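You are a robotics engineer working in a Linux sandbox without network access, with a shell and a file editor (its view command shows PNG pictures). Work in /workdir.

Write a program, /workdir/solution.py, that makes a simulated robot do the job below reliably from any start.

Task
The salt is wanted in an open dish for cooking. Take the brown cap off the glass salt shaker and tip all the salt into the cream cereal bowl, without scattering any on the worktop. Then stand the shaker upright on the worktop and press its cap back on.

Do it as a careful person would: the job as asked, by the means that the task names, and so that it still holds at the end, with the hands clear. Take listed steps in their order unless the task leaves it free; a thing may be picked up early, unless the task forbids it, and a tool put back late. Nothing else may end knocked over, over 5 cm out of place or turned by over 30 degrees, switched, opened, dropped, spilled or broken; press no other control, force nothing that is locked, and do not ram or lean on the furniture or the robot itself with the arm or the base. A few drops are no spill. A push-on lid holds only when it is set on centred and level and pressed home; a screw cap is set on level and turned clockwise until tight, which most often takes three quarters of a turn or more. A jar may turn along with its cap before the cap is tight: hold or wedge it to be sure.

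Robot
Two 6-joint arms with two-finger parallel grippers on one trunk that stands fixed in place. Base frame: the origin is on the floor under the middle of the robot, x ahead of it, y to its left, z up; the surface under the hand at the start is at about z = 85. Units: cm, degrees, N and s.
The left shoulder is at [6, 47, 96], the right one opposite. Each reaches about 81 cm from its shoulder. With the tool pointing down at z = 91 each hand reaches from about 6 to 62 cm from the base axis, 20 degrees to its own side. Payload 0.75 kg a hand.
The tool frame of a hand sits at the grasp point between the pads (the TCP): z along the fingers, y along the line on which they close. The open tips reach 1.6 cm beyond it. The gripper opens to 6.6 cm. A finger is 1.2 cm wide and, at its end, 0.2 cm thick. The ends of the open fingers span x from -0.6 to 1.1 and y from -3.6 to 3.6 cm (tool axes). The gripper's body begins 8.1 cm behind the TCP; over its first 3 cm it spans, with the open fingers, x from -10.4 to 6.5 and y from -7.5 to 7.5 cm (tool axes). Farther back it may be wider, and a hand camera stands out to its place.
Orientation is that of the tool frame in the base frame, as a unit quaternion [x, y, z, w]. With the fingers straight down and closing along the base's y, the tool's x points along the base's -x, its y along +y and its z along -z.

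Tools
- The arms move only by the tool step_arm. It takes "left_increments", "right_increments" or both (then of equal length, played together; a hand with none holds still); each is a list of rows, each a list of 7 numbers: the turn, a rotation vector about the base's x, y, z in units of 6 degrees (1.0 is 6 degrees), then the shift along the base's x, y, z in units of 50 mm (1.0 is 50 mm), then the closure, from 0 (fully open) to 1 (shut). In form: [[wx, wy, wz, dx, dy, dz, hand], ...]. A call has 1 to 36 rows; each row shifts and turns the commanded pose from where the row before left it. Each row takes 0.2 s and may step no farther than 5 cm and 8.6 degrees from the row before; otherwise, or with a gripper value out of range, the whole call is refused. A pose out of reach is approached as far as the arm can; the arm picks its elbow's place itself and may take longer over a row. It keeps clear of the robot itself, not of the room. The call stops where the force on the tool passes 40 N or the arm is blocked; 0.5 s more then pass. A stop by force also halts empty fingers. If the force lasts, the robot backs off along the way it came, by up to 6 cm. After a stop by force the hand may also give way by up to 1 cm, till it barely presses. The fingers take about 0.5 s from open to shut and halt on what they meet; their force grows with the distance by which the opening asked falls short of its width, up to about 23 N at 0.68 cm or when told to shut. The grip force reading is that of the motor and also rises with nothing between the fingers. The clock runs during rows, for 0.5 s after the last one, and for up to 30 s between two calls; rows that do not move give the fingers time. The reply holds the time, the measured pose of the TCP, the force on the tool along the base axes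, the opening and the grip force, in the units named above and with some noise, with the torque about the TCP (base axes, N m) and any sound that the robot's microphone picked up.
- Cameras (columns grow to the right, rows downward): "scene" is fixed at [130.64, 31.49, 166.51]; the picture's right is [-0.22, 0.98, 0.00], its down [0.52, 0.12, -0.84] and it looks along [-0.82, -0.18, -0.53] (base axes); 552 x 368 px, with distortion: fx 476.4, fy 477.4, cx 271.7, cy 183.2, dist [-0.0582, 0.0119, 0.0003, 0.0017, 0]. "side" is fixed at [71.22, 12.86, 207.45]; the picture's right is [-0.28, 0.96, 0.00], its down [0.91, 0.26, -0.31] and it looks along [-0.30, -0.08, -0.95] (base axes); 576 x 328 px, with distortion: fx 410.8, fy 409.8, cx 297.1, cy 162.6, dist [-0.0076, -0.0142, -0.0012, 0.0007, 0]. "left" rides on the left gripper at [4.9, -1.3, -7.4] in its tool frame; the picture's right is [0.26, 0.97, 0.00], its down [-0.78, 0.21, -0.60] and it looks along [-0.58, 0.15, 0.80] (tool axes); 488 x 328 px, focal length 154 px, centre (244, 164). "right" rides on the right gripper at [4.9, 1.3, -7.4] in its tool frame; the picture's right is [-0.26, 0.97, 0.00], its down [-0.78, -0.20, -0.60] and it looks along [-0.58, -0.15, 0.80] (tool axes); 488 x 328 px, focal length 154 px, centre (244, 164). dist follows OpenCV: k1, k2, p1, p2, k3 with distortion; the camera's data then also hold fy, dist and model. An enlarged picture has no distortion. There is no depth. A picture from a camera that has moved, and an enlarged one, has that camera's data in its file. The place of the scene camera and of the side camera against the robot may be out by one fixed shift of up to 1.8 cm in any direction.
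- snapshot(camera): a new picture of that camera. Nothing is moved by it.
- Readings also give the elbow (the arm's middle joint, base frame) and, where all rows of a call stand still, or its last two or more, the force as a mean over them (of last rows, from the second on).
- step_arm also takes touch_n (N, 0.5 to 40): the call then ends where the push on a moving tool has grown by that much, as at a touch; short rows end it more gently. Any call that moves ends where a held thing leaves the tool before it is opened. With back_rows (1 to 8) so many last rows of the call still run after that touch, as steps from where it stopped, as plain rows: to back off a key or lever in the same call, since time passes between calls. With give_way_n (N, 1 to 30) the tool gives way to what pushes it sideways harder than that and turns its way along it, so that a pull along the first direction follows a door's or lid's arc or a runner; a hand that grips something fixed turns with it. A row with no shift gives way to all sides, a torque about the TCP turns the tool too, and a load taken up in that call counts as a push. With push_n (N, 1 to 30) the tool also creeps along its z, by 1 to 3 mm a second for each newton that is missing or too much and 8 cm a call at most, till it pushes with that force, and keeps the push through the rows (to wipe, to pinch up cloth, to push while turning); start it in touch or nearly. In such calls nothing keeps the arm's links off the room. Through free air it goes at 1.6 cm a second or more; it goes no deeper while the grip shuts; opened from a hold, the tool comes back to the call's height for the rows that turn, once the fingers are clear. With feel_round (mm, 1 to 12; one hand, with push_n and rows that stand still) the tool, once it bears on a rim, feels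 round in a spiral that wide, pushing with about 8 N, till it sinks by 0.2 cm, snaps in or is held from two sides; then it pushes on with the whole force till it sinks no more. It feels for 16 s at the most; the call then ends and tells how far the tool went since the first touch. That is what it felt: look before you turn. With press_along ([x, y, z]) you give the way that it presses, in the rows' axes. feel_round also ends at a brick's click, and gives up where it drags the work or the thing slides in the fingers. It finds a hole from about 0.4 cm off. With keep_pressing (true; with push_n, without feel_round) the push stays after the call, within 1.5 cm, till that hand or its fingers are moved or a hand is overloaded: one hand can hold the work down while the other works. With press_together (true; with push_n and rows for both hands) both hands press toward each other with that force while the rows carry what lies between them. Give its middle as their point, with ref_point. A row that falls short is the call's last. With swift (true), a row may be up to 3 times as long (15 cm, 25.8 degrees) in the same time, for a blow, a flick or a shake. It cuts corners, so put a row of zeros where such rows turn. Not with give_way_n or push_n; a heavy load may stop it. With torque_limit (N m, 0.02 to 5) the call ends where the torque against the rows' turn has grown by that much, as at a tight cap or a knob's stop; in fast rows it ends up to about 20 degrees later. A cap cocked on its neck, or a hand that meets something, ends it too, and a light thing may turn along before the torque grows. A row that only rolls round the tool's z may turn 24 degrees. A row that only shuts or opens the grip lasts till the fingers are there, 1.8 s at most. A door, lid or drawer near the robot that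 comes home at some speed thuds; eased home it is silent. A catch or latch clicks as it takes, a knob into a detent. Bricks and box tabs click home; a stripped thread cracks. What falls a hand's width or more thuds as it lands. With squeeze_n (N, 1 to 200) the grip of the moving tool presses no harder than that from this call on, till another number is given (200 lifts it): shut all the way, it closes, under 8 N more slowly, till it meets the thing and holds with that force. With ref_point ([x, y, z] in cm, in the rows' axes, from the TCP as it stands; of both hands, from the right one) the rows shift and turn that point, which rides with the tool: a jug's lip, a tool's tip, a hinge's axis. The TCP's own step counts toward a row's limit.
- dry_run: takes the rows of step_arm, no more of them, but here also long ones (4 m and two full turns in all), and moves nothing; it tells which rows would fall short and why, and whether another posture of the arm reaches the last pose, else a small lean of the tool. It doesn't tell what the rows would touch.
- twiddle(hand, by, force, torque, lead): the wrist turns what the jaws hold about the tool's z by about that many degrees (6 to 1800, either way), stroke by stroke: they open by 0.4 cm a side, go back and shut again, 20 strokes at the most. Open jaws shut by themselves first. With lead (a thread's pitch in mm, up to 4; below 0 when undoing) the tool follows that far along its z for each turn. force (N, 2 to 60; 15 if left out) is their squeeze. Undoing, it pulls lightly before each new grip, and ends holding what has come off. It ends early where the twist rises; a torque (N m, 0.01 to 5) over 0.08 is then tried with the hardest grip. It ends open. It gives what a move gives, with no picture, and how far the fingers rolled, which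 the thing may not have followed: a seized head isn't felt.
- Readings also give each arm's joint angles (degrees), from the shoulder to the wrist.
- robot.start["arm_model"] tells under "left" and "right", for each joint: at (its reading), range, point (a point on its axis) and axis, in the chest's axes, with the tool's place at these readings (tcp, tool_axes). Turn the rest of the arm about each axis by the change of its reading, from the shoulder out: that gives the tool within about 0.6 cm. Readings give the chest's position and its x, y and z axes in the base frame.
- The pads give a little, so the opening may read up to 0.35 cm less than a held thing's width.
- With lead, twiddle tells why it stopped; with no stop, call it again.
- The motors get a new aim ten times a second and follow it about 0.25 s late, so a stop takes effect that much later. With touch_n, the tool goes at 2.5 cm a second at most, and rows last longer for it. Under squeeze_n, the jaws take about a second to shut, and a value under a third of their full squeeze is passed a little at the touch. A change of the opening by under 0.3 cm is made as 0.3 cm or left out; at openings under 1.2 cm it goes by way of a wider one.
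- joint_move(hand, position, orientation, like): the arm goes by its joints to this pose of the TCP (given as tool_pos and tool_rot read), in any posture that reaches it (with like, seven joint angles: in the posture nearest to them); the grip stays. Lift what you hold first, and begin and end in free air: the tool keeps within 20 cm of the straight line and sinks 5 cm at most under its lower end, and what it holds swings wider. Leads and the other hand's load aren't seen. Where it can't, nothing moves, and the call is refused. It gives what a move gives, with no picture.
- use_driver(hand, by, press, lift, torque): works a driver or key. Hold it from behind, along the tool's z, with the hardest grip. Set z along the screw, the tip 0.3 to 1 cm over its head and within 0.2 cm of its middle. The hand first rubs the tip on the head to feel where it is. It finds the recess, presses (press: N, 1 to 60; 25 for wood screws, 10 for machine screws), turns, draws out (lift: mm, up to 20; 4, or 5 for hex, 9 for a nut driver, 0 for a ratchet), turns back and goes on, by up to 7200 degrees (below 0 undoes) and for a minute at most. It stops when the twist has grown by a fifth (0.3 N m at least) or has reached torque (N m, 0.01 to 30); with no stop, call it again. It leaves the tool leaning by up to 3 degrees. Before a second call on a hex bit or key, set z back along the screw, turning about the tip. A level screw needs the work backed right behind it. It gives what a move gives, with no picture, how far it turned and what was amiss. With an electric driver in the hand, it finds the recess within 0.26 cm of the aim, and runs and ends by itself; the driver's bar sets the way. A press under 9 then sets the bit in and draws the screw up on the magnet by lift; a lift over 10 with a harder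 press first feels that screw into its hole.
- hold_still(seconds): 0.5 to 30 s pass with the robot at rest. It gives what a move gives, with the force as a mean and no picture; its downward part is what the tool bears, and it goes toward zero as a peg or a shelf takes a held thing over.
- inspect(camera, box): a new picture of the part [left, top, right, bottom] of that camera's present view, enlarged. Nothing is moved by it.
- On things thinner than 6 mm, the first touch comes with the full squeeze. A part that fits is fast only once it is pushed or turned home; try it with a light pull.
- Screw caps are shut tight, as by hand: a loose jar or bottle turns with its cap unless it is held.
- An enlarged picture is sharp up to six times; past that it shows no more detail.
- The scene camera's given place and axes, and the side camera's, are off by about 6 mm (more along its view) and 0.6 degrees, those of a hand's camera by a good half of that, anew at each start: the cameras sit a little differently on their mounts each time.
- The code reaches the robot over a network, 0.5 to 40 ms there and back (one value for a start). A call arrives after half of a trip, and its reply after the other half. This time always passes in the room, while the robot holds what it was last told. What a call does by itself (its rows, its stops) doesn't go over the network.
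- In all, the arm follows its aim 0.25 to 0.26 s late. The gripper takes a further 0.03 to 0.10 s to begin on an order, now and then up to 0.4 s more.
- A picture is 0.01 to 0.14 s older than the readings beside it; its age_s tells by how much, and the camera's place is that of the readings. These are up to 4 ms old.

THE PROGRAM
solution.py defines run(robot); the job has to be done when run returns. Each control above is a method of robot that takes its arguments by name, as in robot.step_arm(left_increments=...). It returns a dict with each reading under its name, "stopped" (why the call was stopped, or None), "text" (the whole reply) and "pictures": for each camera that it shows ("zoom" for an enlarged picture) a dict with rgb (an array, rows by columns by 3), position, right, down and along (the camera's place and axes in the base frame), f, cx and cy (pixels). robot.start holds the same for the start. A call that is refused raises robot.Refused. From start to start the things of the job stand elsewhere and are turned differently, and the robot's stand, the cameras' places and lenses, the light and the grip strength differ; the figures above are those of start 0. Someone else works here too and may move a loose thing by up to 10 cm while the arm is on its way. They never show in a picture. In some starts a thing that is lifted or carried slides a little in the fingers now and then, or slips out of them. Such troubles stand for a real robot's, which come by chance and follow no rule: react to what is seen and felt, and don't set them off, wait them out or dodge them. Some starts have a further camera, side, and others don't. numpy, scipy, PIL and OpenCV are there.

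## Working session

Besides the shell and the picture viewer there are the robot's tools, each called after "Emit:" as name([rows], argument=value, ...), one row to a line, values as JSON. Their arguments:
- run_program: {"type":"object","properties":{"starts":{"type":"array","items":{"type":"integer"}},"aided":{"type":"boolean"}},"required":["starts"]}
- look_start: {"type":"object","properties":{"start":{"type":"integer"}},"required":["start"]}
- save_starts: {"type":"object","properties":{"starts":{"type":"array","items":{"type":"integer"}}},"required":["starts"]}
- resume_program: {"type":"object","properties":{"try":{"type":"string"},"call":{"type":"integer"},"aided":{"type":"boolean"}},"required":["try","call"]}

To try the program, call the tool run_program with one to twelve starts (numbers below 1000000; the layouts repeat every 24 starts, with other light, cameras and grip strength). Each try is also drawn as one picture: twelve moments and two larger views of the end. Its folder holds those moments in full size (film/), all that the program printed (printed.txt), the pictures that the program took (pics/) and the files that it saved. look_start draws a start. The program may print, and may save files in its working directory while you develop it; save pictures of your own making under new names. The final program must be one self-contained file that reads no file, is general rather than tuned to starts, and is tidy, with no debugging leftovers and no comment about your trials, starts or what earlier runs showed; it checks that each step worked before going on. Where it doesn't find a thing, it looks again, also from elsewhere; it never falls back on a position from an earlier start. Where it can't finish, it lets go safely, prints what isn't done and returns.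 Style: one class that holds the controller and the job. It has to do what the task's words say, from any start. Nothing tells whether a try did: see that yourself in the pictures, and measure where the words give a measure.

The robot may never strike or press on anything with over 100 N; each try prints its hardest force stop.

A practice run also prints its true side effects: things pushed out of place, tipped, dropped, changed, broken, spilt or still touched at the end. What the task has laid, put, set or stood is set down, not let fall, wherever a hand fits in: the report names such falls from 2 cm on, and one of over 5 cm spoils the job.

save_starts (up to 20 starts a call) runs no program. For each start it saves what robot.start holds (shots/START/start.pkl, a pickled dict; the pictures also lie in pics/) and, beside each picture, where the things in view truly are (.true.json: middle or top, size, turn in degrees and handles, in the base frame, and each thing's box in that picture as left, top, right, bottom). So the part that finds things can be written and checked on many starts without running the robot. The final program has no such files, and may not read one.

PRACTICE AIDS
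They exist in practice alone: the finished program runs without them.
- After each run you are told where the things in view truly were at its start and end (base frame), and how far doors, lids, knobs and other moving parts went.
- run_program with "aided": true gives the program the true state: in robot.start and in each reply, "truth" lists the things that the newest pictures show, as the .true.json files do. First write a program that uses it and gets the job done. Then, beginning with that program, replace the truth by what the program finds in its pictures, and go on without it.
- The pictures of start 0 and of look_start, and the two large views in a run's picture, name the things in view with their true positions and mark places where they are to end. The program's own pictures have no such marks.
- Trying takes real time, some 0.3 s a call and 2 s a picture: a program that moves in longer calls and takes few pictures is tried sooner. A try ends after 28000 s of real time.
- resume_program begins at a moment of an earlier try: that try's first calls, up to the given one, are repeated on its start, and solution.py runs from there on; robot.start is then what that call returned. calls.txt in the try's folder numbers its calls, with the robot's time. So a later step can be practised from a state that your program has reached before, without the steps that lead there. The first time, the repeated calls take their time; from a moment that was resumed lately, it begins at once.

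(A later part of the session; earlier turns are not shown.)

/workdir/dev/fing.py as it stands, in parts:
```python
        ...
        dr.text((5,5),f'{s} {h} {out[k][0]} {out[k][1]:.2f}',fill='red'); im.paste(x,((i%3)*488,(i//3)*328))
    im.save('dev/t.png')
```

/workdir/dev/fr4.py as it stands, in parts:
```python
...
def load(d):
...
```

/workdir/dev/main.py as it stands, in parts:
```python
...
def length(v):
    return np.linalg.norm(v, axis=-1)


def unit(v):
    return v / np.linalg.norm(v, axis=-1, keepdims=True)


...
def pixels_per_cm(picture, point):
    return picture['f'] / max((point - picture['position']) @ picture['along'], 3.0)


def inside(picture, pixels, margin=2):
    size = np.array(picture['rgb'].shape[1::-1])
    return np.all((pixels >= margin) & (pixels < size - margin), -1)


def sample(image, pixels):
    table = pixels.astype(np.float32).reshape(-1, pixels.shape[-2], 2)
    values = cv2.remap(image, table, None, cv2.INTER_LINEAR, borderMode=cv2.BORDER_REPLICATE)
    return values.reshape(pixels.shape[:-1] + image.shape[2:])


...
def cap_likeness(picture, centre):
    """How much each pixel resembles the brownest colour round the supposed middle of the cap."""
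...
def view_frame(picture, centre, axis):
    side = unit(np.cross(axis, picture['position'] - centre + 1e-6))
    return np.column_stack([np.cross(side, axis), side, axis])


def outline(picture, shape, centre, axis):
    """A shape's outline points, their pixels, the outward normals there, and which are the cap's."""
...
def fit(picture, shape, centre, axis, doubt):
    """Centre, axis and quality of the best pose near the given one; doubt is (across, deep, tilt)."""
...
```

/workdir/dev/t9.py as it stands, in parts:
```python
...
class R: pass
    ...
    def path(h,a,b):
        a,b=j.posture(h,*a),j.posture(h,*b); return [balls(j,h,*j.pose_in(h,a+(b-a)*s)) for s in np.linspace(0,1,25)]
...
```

```bash
cd /workdir; cat > dev/fr5.py <<'E'
from fr4 import *
O=load('runs/'+sys.argv[1]); a,b=map(float,sys.argv[2:4])
for o in O:
    if a<=o['t']<=b: print('%6.1f'%o['t'],o['hand'][0],len(o['c'])-1,'dcmd',o['c'][-1]-o['c'][0],'last',o['c'][-1]-o['c'][-2],'dq',o['q1']-o['q0'],'err',o['c'][-1]-o['q1'],'F',o['F'].round(),o['post'].round())
E
python3 dev/fr5.py 027_start20 254 292
```

```text
 254.0 l 1 dcmd [-0.76 -0.43 -0.01] last [-0.76 -0.43 -0.01] dq [-0.38 -0.42 -0.06] err [-0.29  0.17  0.65] F [-17.   8.  -0.] [-25.  46. -15. -69.  71.  99.]
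 255.8 l 6 dcmd [-12.61  -7.78  17.33] last [-1.98 -1.95  4.07] dq [-12.63  -7.22  16.05] err [-0.26 -0.39  1.93] F [-19.  17.  -3.] [-38.  39.  -6. -60.  62.  84.]
 256.6 l 1 dcmd [ 0.44 -2.61  1.55] last [ 0.44 -2.61  1.55] dq [ 0.14 -3.08  2.45] err [0.03 0.07 1.03] F [-22.  16.  -3.] [-38.  36.  -7. -60.  62.  85.]
 258.9 l 6 dcmd [  2.46 -14.83  24.26] last [ 0.38 -3.27  5.53] dq [  2.46 -13.64  21.86] err [ 0.03 -1.11  3.44] F [-13.   9.  -0.] [-35.  22.   1. -62.  76.  58.]
 259.6 l 1 dcmd [ 0.03 -0.84  1.36] last [ 0.03 -0.84  1.36] dq [ 0.15 -1.46  2.48] err [-0.09 -0.49  2.31] F [-26.  17.  -3.] [-35.  21.   2. -62.  78.  58.]
 260.6 l 1 dcmd [-0.55  1.43 -3.95] last [-0.55  1.43 -3.95] dq [-0.25  0.02 -4.22] err [-0.39  0.93  2.58] F [ 30. -20.   2.] [-35.  21.  -2. -64.  76.  61.]
 261.3 l 1 dcmd [-0.    0.22  3.51] last [-0.    0.22  3.51] dq [-0.16  0.3   3.57] err [-0.24  0.84  2.51] F [-14.  11.  -5.] [-36.  21.   2. -64.  77.  60.]
 262.0 l 1 dcmd [ 0.45 -0.84 -4.55] last [ 0.45 -0.84 -4.55] dq [ 0.1  -0.27 -3.12] err [0.12 0.28 1.08] F [11. -8.  3.] [-36.  21.  -1. -64.  76.  61.]
 263.0 l 1 dcmd [ 0.24 -0.03  0.06] last [ 0.24 -0.03  0.06] dq [ 0.24 -0.12  0.12] err [0.12 0.36 1.02] F [ 5. -3.  3.] [-35.  21.  -1. -64.  76.  61.]
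 263.7 l 1 dcmd [ 0.04 -0.01  0.01] last [ 0.04 -0.01  0.01] dq [ 0.04  0.22 -0.47] err [0.12 0.13 1.5 ] F [-1.  1.  2.] [-35.  21.  -2. -64.  75.  62.]
 264.7 l 2 dcmd [-0.6  -0.04  0.08] last [-0.16 -0.09  0.16] dq [-0.15 -0.26 -0.48] err [-0.33  0.35  2.06] F [10. -6.  2.] [-35.  21.  -2. -65.  77.  63.]
 267.5 l 11 dcmd [-0.17 -0.14  0.32] last [-0.02 -0.07  0.28] dq [-0.22  0.3   0.19] err [-0.28 -0.09  2.18] F [-27.  20.  -2.] [-36.  21.  -2. -65.  80.  77.]
 269.8 l 9 dcmd [-0.57  0.9  -0.7 ] last [-0.07  0.39 -0.04] dq [-0.41  0.23  0.55] err [-0.44  0.58  0.93] F [ 22. -15.   7.] [-36.  21.  -1. -63.  81.  87.]
 271.4 l 5 dcmd [ 0.   -2.86 10.5 ] last [ 0.   -0.75  2.76] dq [-0.16 -1.91  9.01] err [-0.28 -0.37  2.42] F [-27.  20.  -3.] [-36.  19.   6. -61.  85.  81.]
 272.3 l 2 dcmd [ 0.45  2.88 -1.29] last [ 0.08  0.49 -0.39] dq [ 0.13  0.14 -1.01] err [0.04 2.37 2.14] F [-2.  1. -8.] [-36.  20.   5. -62.  84.  81.]
 273.7 l 2 dcmd [ 0.07  1.62 -7.41] last [ 0.03  0.53 -3.16] dq [ 0.18  1.35 -5.91] err [-0.07  2.63  0.65] F [-22.  14.  -4.] [-36.  21.   1. -62.  82.  85.]
 275.0 l 4 dcmd [-0.   -3.42  9.1 ] last [ 0.   -0.68  2.74] dq [ 0.   -4.13 12.14] err [-0.    0.72 -3.04] F [-18.  13.  -1.] [-36.  17.   9. -62.  86.  78.]
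 276.8 l 6 dcmd [  9.76  30.   -51.92] last [ 1.74  2.85 -4.83] dq [  9.55  29.31 -53.15] err [ 0.2   1.41 -1.8 ] F [ 21. -11.   0.] [-26.  46. -15. -68.  70.  98.]
 278.6 l 6 dcmd [-12.22  -8.96  14.89] last [-1.87 -1.64  3.24] dq [-11.93  -6.65  13.  ] err [-0.09 -0.9   0.09] F [-20.  17.  -3.] [-38.  39.  -9. -63.  61.  88.]
 279.4 l 1 dcmd [ 0.46 -0.59  1.86] last [ 0.46 -0.59  1.86] dq [ 0.06 -0.76  1.96] err [ 0.31 -0.74 -0.01] F [-21.  16.  -4.] [-38.  39.  -8. -63.  61.  87.]
 280.2 l 1 dcmd [-0.35  2.54 -4.63] last [-0.35  2.54 -4.63] dq [-0.01 -0.04 -3.14] err [-0.04  1.83 -1.5 ] F [ 22. -16.   0.] [-38.  39. -11. -64.  60.  90.]
 282.1 l 6 dcmd [  2.64 -12.88  17.68] last [ 0.36 -2.07  3.22] dq [ 2.34 -9.64 14.99] err [ 0.26 -1.41  1.19] F [-26.  17.  -2.] [-36.  29.  -5. -65.  73.  66.]
 283.2 l 1 dcmd [-0.35 -2.77  2.69] last [-0.35 -2.77  2.69] dq [-0.04 -2.33  1.66] err [-0.04 -1.86  2.22] F [-27.  20.  -3.] [-36.  27.  -6. -66.  73.  66.]
 284.2 l 2 dcmd [-0.16  0.01 -0.02] last [-0.08 -0.03  0.06] dq [-0.21 -0.55  1.24] err [ 0.01 -1.3   0.96] F [-20.  16.  -1.] [-36.  26.  -5. -64.  73.  64.]
 284.9 l 1 dcmd [0.15 0.   0.  ] last [0.15 0.   0.  ] dq [-0.02  0.11 -0.26] err [ 0.18 -1.41  1.22] F [-21.  15.  -1.] [-36.  26.  -6. -64.  73.  64.]
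 285.9 l 2 dcmd [-0.45  0.01 -0.02] last [-0.15 -0.01  0.02] dq [-0.22 -0.25  0.48] err [-0.06 -1.14  0.72] F [-7.  5. -0.] [-36.  26.  -5. -63.  74.  65.]
 288.6 l 11 dcmd [-0.48  0.14  0.14] last [-0.05  0.07  0.  ] dq [-0.36 -0.54  1.32] err [-0.18 -0.46 -0.47] F [ 2. -0.  2.] [-37.  25.  -5. -62.  77.  79.]
 291.0 l 9 dcmd [-0.58 -0.07 -0.7 ] last [-0.07  0.24 -0.29] dq [-0.41 -0.02 -0.88] err [-0.34 -0.51 -0.29] F [12. -8.  5.] [-37.  25.  -6. -61.  78.  90.]
```

```bash
cd /workdir; cat > dev/q1.py <<'E'
import sys,pickle; sys.path.insert(0,'dev')
import main; from main import *
D=[f for f in pickle.load(open('/tmp/ds.pkl','rb')) if f['hand']]
rng=np.random.default_rng(0)
S=[]
def truec(f):
    T=f['truth'] or []
    if f['shape']=='cap_shape':
        t=[t for t in T if t['name']=='lid' and abs(max(t['size'])-3.7)<.2]; return np.array(t[0]['centre']) if t else None
    t=[t for t in T if t['name']=='salt shaker']
    if not t: return None
    return np.array(t[0]['centre'])+f['out'][1]*5.8
for n,f in enumerate(D):
    if f['shape']=='rim_shape': continue
    c,a,q=f['out']; t=truec(f)
    if t is None: continue
    d=length(c-t); f['d']=d
    lab='T' if (q>0.58 and d<3.5) or (q>.5 and d<1.5 and f['shape']!='open_shape') else 'F' if d>5 else '?'
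    S.append(dict(id=f['id'],shape=f['shape'],c=c,a=a,q=q,lab=lab,d=d,n=n))
    if lab=='T' and n%3==0:
        p=f['pic']
        for k in range(2):
            w=rng.uniform(0,6.28); r=rng.uniform(1.8,3.5)
            c2,a2,q2=fit(p,getattr(main,f['shape']),c+r*(np.cos(w)*p['right']+np.sin(w)*p['down']),a,(0.6,1.0,4))
            s=unit(c-p['position']); off=length(np.cross(c2-c,s))
            if off>0.8: S.append(dict(id=f['id'],shape=f['shape'],c=c2,a=a2,q=q2,lab='G',d=off,n=n))
pickle.dump(S,open('/tmp/S.pkl','wb'))
import collections; print(collections.Counter((s['shape'],s['lab']) for s in S))
E
time python3 dev/q1.py
```

```text
Counter({('open_shape', 'T'): 545, ('capped_shape', 'T'): 509, ('cap_shape', 'T'): 410, ('open_shape', 'G'): 259, ('cap_shape', 'G'): 221, ('capped_shape', 'G'): 207, ('open_shape', 'F'): 101, ('open_shape', '?'): 50, ('cap_shape', '?'): 39, ('capped_shape', '?'): 36, ('capped_shape', 'F'): 3})
real	1m24.172s
user	2m29.054s
sys	0m3.309s
```

```bash
cd /workdir; cat > dev/q2.py <<'E'
import sys,pickle; sys.path.insert(0,'dev')
import main; from main import *
from scipy.ndimage import median_filter, uniform_filter1d
np.set_printoptions(precision=2,suppress=True,linewidth=200)
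D=[f for f in pickle.load(open('/tmp/ds.pkl','rb')) if f['hand']]
S=pickle.load(open('/tmp/S.pkl','rb'))
# cache strips
for s in S:
    p=D[s['n']]['pic']; pts,px,nm,oc=outline(p,getattr(main,s['shape']),s['c'],s['a'])
    sh=inside(p,px,3); s['frac']=sh.mean(); px,nm,oc=px[sh],nm[sh],oc[sh]; s['scale']=pixels_per_cm(p,s['c'])
    half=20
    st=(px[:,None,None]+np.arange(-half,half+1)[:,None]*nm[:,None,None]+np.linspace(-3,3,5)[:,None,None]*(nm[:,::-1]*[1,-1])[:,None,None])
    s['rgb']=sample(p['rgb'],st) if len(px) else np.zeros((0,5,41,3),np.uint8); s['oc']=oc; s['ins']=inside(p,st[:,2],1)
pickle.dump(S,open('/tmp/S2.pkl','wb'))
E
python3 dev/q2.py; cat > dev/q3.py <<'E'
import sys,pickle; sys.path.insert(0,'dev')
from main import *
from scipy.ndimage import median_filter, uniform_filter1d
np.set_printoptions(precision=2,suppress=True,linewidth=200)
S=[s for s in pickle.load(open('/tmp/S2.pkl','rb')) if s['shape']==sys.argv[1] and len(s['oc'])>=12]
def edges(s,sg=1.0):
    light=np.log(s['rgb'].astype(np.float32)+20)
    across=length(gaussian_filter1d(light.mean(1),sg,axis=1,order=1))
    along=length(gaussian_filter1d(light[:,3:].mean(1)-light[:,:2].mean(1),1.5,axis=1))/4.5
    return across,along,light
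def q_old(s):
    a,l,_=edges(s); e=np.maximum(a-l,0); return (e/(e+.03))[:,19:22].max(1).mean()
def q_c(c):
    def f(s):
        a,l,_=edges(s); e=np.maximum(a-l,0); return (e/(e+c))[:,19:22].max(1).mean()
    return f
def q_med(c,k,w=20,al=1):
    def f(s):
        a,l,_=edges(s); m=np.median(a[:,20-w:21+w],axis=1)[:,None]; e=np.maximum(a-al*l-k*m,0); return (e/(e+c))[:,19:22].max(1).mean()
    return f
def q_hp(c,k,sg,al=1):
    def f(s):
        a,l,light=edges(s); w=length(gaussian_filter1d(light.mean(1),sg,axis=1,order=1)); e=np.maximum(a-al*l-k*w,0); return (e/(e+c))[:,19:22].max(1).mean()
    return f
def q_ratio(c,al):
    def f(s):
        a,l,light=edges(s); e=np.maximum(a-al*l,0); return (e/(a+c))[:,19:22].max(1).mean()
    return f
def q_both(c,k,sg,al):
    def f(s):
        a,l,light=edges(s); w=length(gaussian_filter1d(light.mean(1),sg,axis=1,order=1)); e=np.maximum(a-al*l-k*w,0); return (e/(a+c))[:,19:22].max(1).mean()
    return f
def q_both2(c,k,al):
    def f(s):
        a,l,light=edges(s); m=np.median(a,axis=1)[:,None]; e=np.maximum(a-al*l-k*m,0); return (e/(a+c))[:,19:22].max(1).mean()
    return f
lab=np.array([s['lab'] for s in S]); fr=np.array([s['frac'] for s in S])
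print('frac T',np.percentile(fr[lab=='T'],[0,1,10,50]),'F',np.percentile(fr[lab=='G'],[0,1,10,50]), 'scale',np.percentile([s['scale'] for s in S if s['lab']=='T'],[0,10,50,90,100]))
for name,f in [('old',q_old),('c.015',q_c(.015)),('c.008',q_c(.008)),('med1 .015',q_med(.015,1)),('med2 .01',q_med(.01,2)),('med2 .005',q_med(.005,2)),('med3 .005',q_med(.005,3)),('med2 .005 al2',q_med(.005,2,al=2)),
   ('hp .015',q_hp(.015,1,3)),('hp .008',q_hp(.008,1,3)),('hp .008 5',q_hp(.008,1.5,5)),('hp .008 al2',q_hp(.008,1,3,2)),('ratio',q_ratio(.01,1)),('ratio2',q_ratio(.01,2)),('ratio3',q_ratio(.005,3)),('both',q_both(.005,1,5,2)),('both2',q_both2(.005,1,2)),('both3',q_both2(.003,2,2)),('both4',q_both2(.003,2,1))]:
    q=np.array([f(s) for s in S]); T=q[lab=='T']; F=q[(lab=='F')|(lab=='G')]
    print(name.ljust(14),'T',np.percentile(T,[0,1,5,50]),'F',np.percentile(F,[50,95,99,100]),'dprime %.2f'%((np.median(T)-np.median(F))/(np.median(T)-np.percentile(T,2)+np.percentile(F,98)-np.median(F))), '?',np.sort(q[lab=='?'])[::4])
E
python3 dev/q3.py open_shape
```

```text
frac T [0.17 0.25 0.54 0.77] F [0.1  0.15 0.35 0.74] scale [17.47 20.72 26.71 43.35 48.21]
old            T [0.58 0.59 0.64 0.75] F [0.41 0.62 0.75 0.78] dprime 0.74 ? [0.34 0.36 0.39 0.4  0.41 0.47 0.49 0.5  0.52 0.52 0.54 0.56 0.58]
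c.015          T [0.67 0.7  0.75 0.84] F [0.5  0.7  0.82 0.86] dprime 0.81 ? [0.43 0.46 0.49 0.5  0.52 0.57 0.59 0.6  0.61 0.62 0.63 0.66 0.69]
c.008          T [0.71 0.77 0.82 0.9 ] F [0.59 0.76 0.86 0.92] dprime 0.87 ? [0.51 0.55 0.57 0.59 0.6  0.64 0.66 0.68 0.69 0.7  0.71 0.73 0.78]
med1 .015      T [0.55 0.61 0.67 0.8 ] F [0.36 0.61 0.76 0.79] dprime 0.83 ? [0.26 0.28 0.3  0.33 0.37 0.39 0.45 0.47 0.49 0.5  0.54 0.57 0.59]
med2 .01       T [0.46 0.57 0.63 0.78] F [0.3  0.6  0.76 0.78] dprime 0.82 ? [0.2  0.23 0.23 0.26 0.28 0.34 0.41 0.42 0.45 0.46 0.52 0.53 0.56]
med2 .005      T [0.51 0.62 0.68 0.83] F [0.32 0.62 0.78 0.81] dprime 0.86 ? [0.21 0.25 0.26 0.29 0.31 0.37 0.44 0.47 0.48 0.5  0.54 0.59 0.61]
med3 .005      T [0.4  0.5  0.59 0.76] F [0.27 0.56 0.76 0.78] dprime 0.77 ? [0.16 0.21 0.22 0.23 0.25 0.32 0.39 0.41 0.42 0.43 0.47 0.49 0.53]
med2 .005 al2  T [0.42 0.52 0.59 0.77] F [0.25 0.57 0.75 0.8 ] dprime 0.81 ? [0.16 0.18 0.2  0.23 0.25 0.31 0.34 0.36 0.38 0.42 0.47 0.51 0.56]
hp .015        T [0.46 0.5  0.59 0.74] F [0.29 0.56 0.7  0.77] dprime 0.79 ? [0.18 0.21 0.23 0.27 0.28 0.3  0.31 0.33 0.34 0.37 0.43 0.53 0.55]
hp .008        T [0.54 0.59 0.66 0.81] F [0.34 0.61 0.74 0.79] dprime 0.85 ? [0.2  0.25 0.27 0.32 0.34 0.36 0.36 0.37 0.39 0.44 0.52 0.62 0.64]
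hp .008 5      T [0.51 0.55 0.63 0.79] F [0.31 0.58 0.71 0.79] dprime 0.82 ? [0.17 0.2  0.23 0.29 0.3  0.32 0.32 0.34 0.35 0.42 0.47 0.58 0.62]
hp .008 al2    T [0.43 0.48 0.57 0.74] F [0.25 0.53 0.69 0.75] dprime 0.79 ? [0.15 0.17 0.18 0.2  0.21 0.23 0.24 0.25 0.28 0.33 0.41 0.52 0.54]
ratio          T [0.61 0.65 0.7  0.8 ] F [0.45 0.63 0.76 0.83] dprime 0.85 ? [0.38 0.4  0.42 0.43 0.46 0.49 0.5  0.5  0.51 0.56 0.59 0.62 0.65]
ratio2         T [0.48 0.53 0.58 0.71] F [0.31 0.53 0.69 0.76] dprime 0.82 ? [0.22 0.26 0.27 0.28 0.31 0.32 0.33 0.35 0.37 0.43 0.48 0.5  0.53]
ratio3         T [0.42 0.47 0.52 0.66] F [0.26 0.47 0.65 0.74] dprime 0.79 ? [0.17 0.19 0.22 0.23 0.24 0.24 0.25 0.27 0.32 0.38 0.43 0.45 0.49]
both           T [0.26 0.32 0.37 0.52] F [0.16 0.4  0.51 0.62] dprime 0.74 ? [0.09 0.1  0.12 0.12 0.13 0.13 0.14 0.14 0.18 0.23 0.3  0.36 0.41]
both2          T [0.34 0.41 0.46 0.61] F [0.2  0.43 0.59 0.65] dprime 0.77 ? [0.11 0.14 0.16 0.17 0.18 0.21 0.22 0.24 0.24 0.32 0.36 0.4  0.44]
both3          T [0.24 0.3  0.36 0.52] F [0.14 0.39 0.53 0.59] dprime 0.72 ? [0.07 0.1  0.12 0.12 0.14 0.16 0.18 0.19 0.2  0.23 0.26 0.32 0.36]
both4          T [0.31 0.38 0.44 0.59] F [0.2  0.44 0.61 0.64] dprime 0.72 ? [0.12 0.15 0.16 0.17 0.19 0.23 0.27 0.29 0.3  0.31 0.34 0.38 0.43]
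```

```bash
cd /workdir; cat > dev/q4.py <<'E'
import sys; 
exec(open('dev/q3.py').read().split("print('frac T'")[0])
import main
D=[f for f in pickle.load(open('/tmp/ds.pkl','rb')) if f['hand']]
f=q_hp(.008,1,3); q=np.array([f(s) for s in S])
def show(sel):
    ims=[]
    for i in sel:
        s=S[i]; p=D[s['n']]['pic']; im=p['rgb'].copy(); _,px,_,_=outline(p,getattr(main,s['shape']),s['c'],s['a'])
        for u,v in px:
            if abs(u)<2000 and abs(v)<2000: cv2.circle(im,(int(u*16),int(v*16)),14,(0,255,0),-1,cv2.LINE_AA,4)
        im=cv2.resize(im,(366,246),interpolation=cv2.INTER_AREA); cv2.putText(im,'%s %s q%.2f/%.2f f%.2f'%(s['id'][0][2:]+':%d'%s['id'][1],s['lab'],q[i],s['q'],s['frac']),(2,14),0,.45,(255,255,0),1); ims.append(im)
    cv2.imwrite('dev/t.png',np.vstack([np.hstack(ims[i:i+5]) for i in range(0,len(ims),5)])[...,::-1])
F=np.where((lab=='F')|(lab=='G'))[0]; T=np.where(lab=='T')[0]
show(list(F[np.argsort(-q[F])][:30:2])+list(T[np.argsort(q[T])][:5]))
E
python3 dev/q4.py open_shape
```

```text
(no output)
```

View /workdir/dev/t.png

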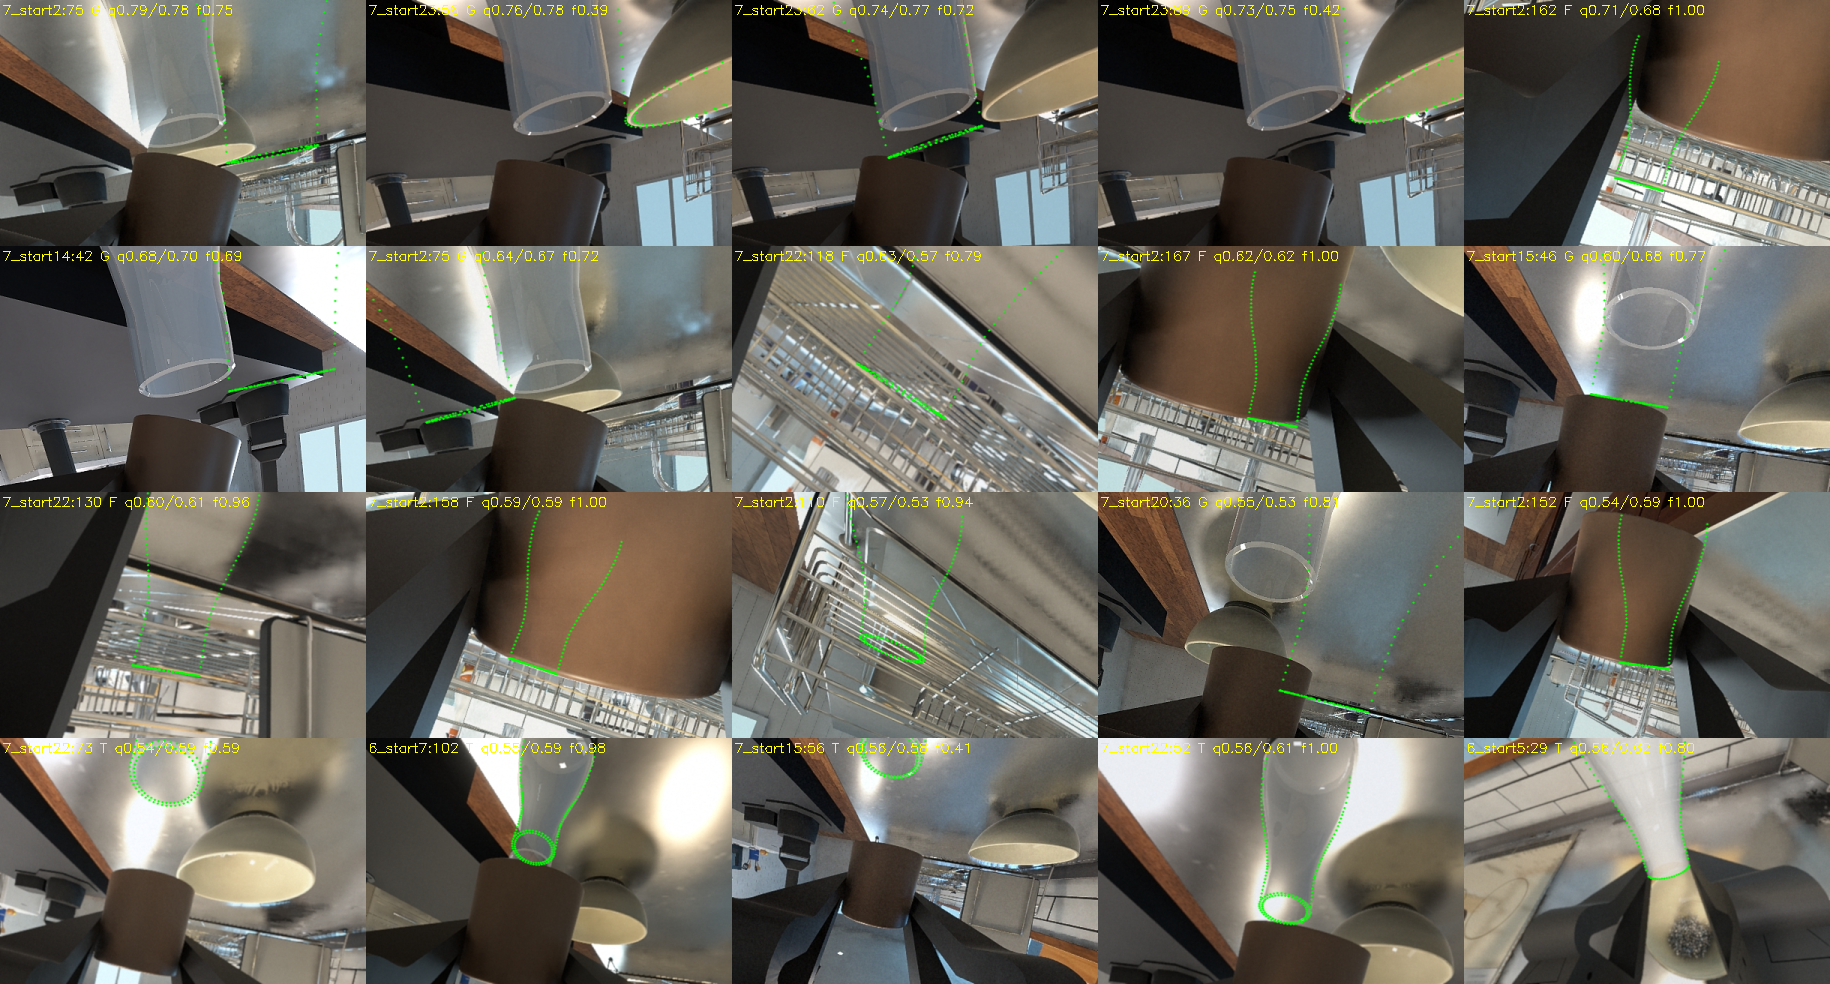

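```bash
cd /workdir; cat > dev/q5.py <<'E'
import sys,pickle; sys.path.insert(0,'dev')
import main; from main import *
np.set_printoptions(precision=2,suppress=True,linewidth=200)
shape=sys.argv[1]
D=[f for f in pickle.load(open('/tmp/ds.pkl','rb')) if f['hand']]
S=[s for s in pickle.load(open('/tmp/S2.pkl','rb')) if s['shape']==shape and len(s['oc'])>=12]
for s in S:
    p=D[s['n']]['pic']; fr=view_frame(p,s['c'],s['a']); rows,oc=getattr(main,shape)((p['position']-s['c'])@fr)
    pts,px,nm,_=outline(p,getattr(main,shape),s['c'],s['a']); sh=inside(p,px,3)
    rows=rows[sh]; oc=oc[sh]; flat=np.abs(rows[:,1,2])<1e-9
    s['part']=np.where(flat,0,np.where(rows[:,0,1]>0,1,2))+3*oc
    if shape!='open_shape':
        st=(px[sh][:,None,None]+np.arange(-20,21)[:,None]*nm[sh][:,None,None]+np.linspace(-3,3,5)[:,None,None]*(nm[sh][:,::-1]*[1,-1])[:,None,None])
        s['brown']=sample(cap_likeness(p,s['c']),st).mean(1)
def strength(s,c,k):
    light=np.log(s['rgb'].astype(np.float32)+20)
    a=length(gaussian_filter1d(light.mean(1),1,axis=1,order=1))
    l=length(gaussian_filter1d(light[:,3:].mean(1)-light[:,:2].mean(1),1.5,axis=1))/4.5
    w=length(gaussian_filter1d(light.mean(1),3,axis=1,order=1))
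    e=np.maximum(a-l-k*w,0); r=e/(e+c)
    if s['oc'].any():
        e0=np.maximum(a-l,0)
        kk,n=max(2,int(0.06*s['scale'])),41
        b=np.pad(s['brown'],((0,0),(4*kk,4*kk)),'edge')
        wi,be=np.maximum(b[:,3*kk:3*kk+n],.8*b[:,kk:kk+n]),b[:,5*kk:5*kk+n]
        bo=(2*e0/(e0+.06)*np.sqrt(wi)*(1-.7*be)+.3*np.maximum(wi-be,0))/2
        r[s['oc']]=bo[s['oc']]
    return r[:,19:22].max(1)
lab=np.array([s['lab'] for s in S])
for c,k in((.03,0),(.015,0),(.015,.7),(.008,1),(.012,1)):
  M=[strength(s,c,k) for s in S]
  for mode in('mean','pmean','min','half','geo'):
    q=[]
    for s,m in zip(S,M):
        P=np.array([m[s['part']==i].mean() for i in range(6) if (s['part']==i).sum()>=4] or [0])
        q.append(dict(mean=m.mean(),pmean=P.mean(),min=P.min(),half=(m.mean()+P.min())/2,geo=np.exp(np.log(P+1e-3).mean()))[mode])
    q=np.array(q); T=q[lab=='T']; F=q[(lab=='F')|(lab=='G')]
    th=np.linspace(0,1,200); err=[(T<t).sum()+(F>t).sum() for t in th]
    print(c,k,mode.ljust(6),'T',np.percentile(T,[0,1,5,50]),'F',np.percentile(F,[50,95,99,100]),'dprime %.2f'%((np.median(T)-np.median(F))/(np.median(T)-np.percentile(T,2)+np.percentile(F,98)-np.median(F))),'err',min(err),'%.2f'%th[np.argmin(err)])
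E
python3 dev/q5.py open_shape; python3 dev/q5.py capped_shape;  python3 dev/q5.py cap_shape | head -5
```

```text
0.03 0 mean   T [0.58 0.59 0.64 0.75] F [0.41 0.62 0.75 0.78] dprime 0.74 err 31 0.58
0.03 0 pmean  T [0.57 0.6  0.65 0.76] F [0.39 0.58 0.67 0.7 ] dprime 1.00 err 18 0.60
0.03 0 min    T [0.07 0.45 0.53 0.7 ] F [0.23 0.42 0.51 0.59] dprime 1.01 err 15 0.46
0.03 0 half   T [0.43 0.54 0.61 0.73] F [0.32 0.49 0.57 0.61] dprime 1.08 err 13 0.54
0.03 0 geo    T [0.37 0.59 0.65 0.76] F [0.36 0.55 0.64 0.68] dprime 1.03 err 14 0.56
0.015 0 mean   T [0.67 0.7  0.75 0.84] F [0.5  0.7  0.82 0.86] dprime 0.81 err 23 0.70
0.015 0 pmean  T [0.64 0.7  0.76 0.85] F [0.49 0.67 0.76 0.78] dprime 1.06 err 16 0.72
0.015 0 min    T [0.11 0.54 0.64 0.81] F [0.33 0.53 0.61 0.69] dprime 0.99 err 17 0.54
0.015 0 half   T [0.48 0.64 0.71 0.83] F [0.41 0.58 0.68 0.73] dprime 1.11 err 12 0.63
0.015 0 geo    T [0.45 0.68 0.75 0.85] F [0.47 0.65 0.73 0.78] dprime 1.06 err 15 0.66
0.015 0.7 mean   T [0.56 0.6  0.65 0.78] F [0.36 0.61 0.74 0.78] dprime 0.83 err 24 0.56
0.015 0.7 pmean  T [0.55 0.6  0.66 0.79] F [0.33 0.53 0.64 0.67] dprime 1.09 err 11 0.59
0.015 0.7 min    T [0.01 0.44 0.53 0.73] F [0.18 0.36 0.44 0.53] dprime 1.11 err 9 0.42
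0.015 0.7 half   T [0.41 0.53 0.6  0.75] F [0.26 0.43 0.51 0.59] dprime 1.22 err 7 0.48
0.015 0.7 geo    T [0.17 0.59 0.65 0.78] F [0.29 0.49 0.6  0.66] dprime 1.11 err 9 0.57
0.008 1 mean   T [0.54 0.59 0.66 0.81] F [0.34 0.61 0.74 0.79] dprime 0.85 err 25 0.62
0.008 1 pmean  T [0.5  0.58 0.67 0.81] F [0.32 0.55 0.63 0.69] dprime 1.09 err 12 0.60
0.008 1 min    T [0.01 0.42 0.52 0.76] F [0.14 0.36 0.43 0.55] dprime 1.08 err 10 0.41
0.008 1 half   T [0.43 0.51 0.61 0.78] F [0.25 0.42 0.51 0.63] dprime 1.27 err 6 0.50
0.008 1 geo    T [0.2  0.58 0.66 0.81] F [0.27 0.51 0.58 0.68] dprime 1.13 err 8 0.58
0.012 1 mean   T [0.49 0.54 0.62 0.77] F [0.31 0.58 0.72 0.78] dprime 0.82 err 28 0.58
0.012 1 pmean  T [0.46 0.54 0.62 0.77] F [0.29 0.51 0.61 0.65] dprime 1.06 err 13 0.55
0.012 1 min    T [0.01 0.37 0.48 0.71] F [0.12 0.32 0.39 0.48] dprime 1.08 err 11 0.37
0.012 1 half   T [0.4  0.48 0.56 0.74] F [0.22 0.39 0.48 0.58] dprime 1.25 err 7 0.44
0.012 1 geo    T [0.17 0.53 0.62 0.77] F [0.23 0.47 0.55 0.64] dprime 1.12 err 11 0.50
0.03 0 mean   T [0.54 0.55 0.59 0.67] F [0.27 0.43 0.49 0.5 ] dprime 1.33 err 0 0.50
0.03 0 pmean  T [0.52 0.55 0.59 0.67] F [0.25 0.45 0.51 0.55] dprime 1.26 err 1 0.51
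0.03 0 min    T [0.2  0.28 0.33 0.48] F [0.03 0.28 0.33 0.34] dprime 0.96 err 15 0.26
0.03 0 half   T [0.38 0.43 0.46 0.57] F [0.15 0.35 0.39 0.4 ] dprime 1.20 err 1 0.40
0.03 0 geo    T [0.48 0.52 0.56 0.66] F [0.15 0.4  0.45 0.48] dprime 1.24 err 1 0.46
0.015 0 mean   T [0.58 0.6  0.63 0.71] F [0.32 0.48 0.54 0.55] dprime 1.30 err 0 0.55
0.015 0 pmean  T [0.56 0.58 0.63 0.71] F [0.29 0.5  0.55 0.59] dprime 1.25 err 1 0.56
0.015 0 min    T [0.2  0.28 0.34 0.5 ] F [0.03 0.29 0.34 0.35] dprime 0.96 err 16 0.26
0.015 0 half   T [0.4  0.45 0.49 0.6 ] F [0.17 0.38 0.41 0.42] dprime 1.18 err 1 0.42
0.015 0 geo    T [0.5  0.55 0.59 0.69] F [0.17 0.44 0.48 0.52] dprime 1.20 err 1 0.52
0.015 0.7 mean   T [0.53 0.55 0.59 0.67] F [0.24 0.41 0.45 0.49] dprime 1.48 err 0 0.49
0.015 0.7 pmean  T [0.52 0.55 0.59 0.68] F [0.23 0.43 0.48 0.51] dprime 1.29 err 0 0.51
0.015 0.7 min    T [0.2  0.27 0.31 0.47] F [0.03 0.23 0.3  0.3 ] dprime 0.99 err 12 0.25
0.015 0.7 half   T [0.38 0.43 0.46 0.57] F [0.14 0.31 0.34 0.35] dprime 1.29 err 0 0.36
0.015 0.7 geo    T [0.48 0.52 0.57 0.66] F [0.14 0.38 0.43 0.46] dprime 1.35 err 0 0.47
0.008 1 mean   T [0.54 0.55 0.6  0.69] F [0.23 0.41 0.45 0.5 ] dprime 1.46 err 0 0.50
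0.008 1 pmean  T [0.52 0.55 0.6  0.69] F [0.22 0.43 0.49 0.52] dprime 1.25 err 0 0.52
0.008 1 min    T [0.2  0.28 0.31 0.47] F [0.03 0.22 0.29 0.3 ] dprime 1.06 err 8 0.24
0.008 1 half   T [0.39 0.43 0.47 0.58] F [0.13 0.3  0.33 0.35] dprime 1.34 err 0 0.35
0.008 1 geo    T [0.49 0.53 0.57 0.67] F [0.14 0.37 0.44 0.47] dprime 1.34 err 0 0.48
0.012 1 mean   T [0.52 0.53 0.58 0.67] F [0.21 0.39 0.42 0.47] dprime 1.52 err 0 0.47
0.012 1 pmean  T [0.51 0.54 0.58 0.67] F [0.21 0.41 0.47 0.49] dprime 1.28 err 0 0.50
0.012 1 min    T [0.18 0.27 0.3  0.47] F [0.03 0.2  0.29 0.3 ] dprime 1.12 err 8 0.23
0.012 1 half   T [0.38 0.43 0.45 0.57] F [0.12 0.28 0.32 0.34] dprime 1.36 err 0 0.34
0.012 1 geo    T [0.48 0.51 0.56 0.66] F [0.13 0.36 0.42 0.45] dprime 1.37 err 0 0.45
0.03 0 mean   T [0.5  0.51 0.54 0.6 ] F [0.15 0.25 0.29 0.32] dprime 2.37 err 0 0.33
0.03 0 pmean  T [0.44 0.46 0.49 0.56] F [0.15 0.26 0.31 0.37] dprime 1.71 err 0 0.37
0.03 0 min    T [0.14 0.21 0.27 0.41] F [0.04 0.13 0.18 0.29] dprime 1.22 err 4 0.15
0.03 0 half   T [0.34 0.36 0.43 0.51] F [0.1  0.18 0.23 0.3 ] dprime 1.71 err 0 0.30
0.03 0 geo    T [0.39 0.4  0.47 0.55] F [0.11 0.22 0.28 0.32] dprime 1.57 err 0 0.33
```

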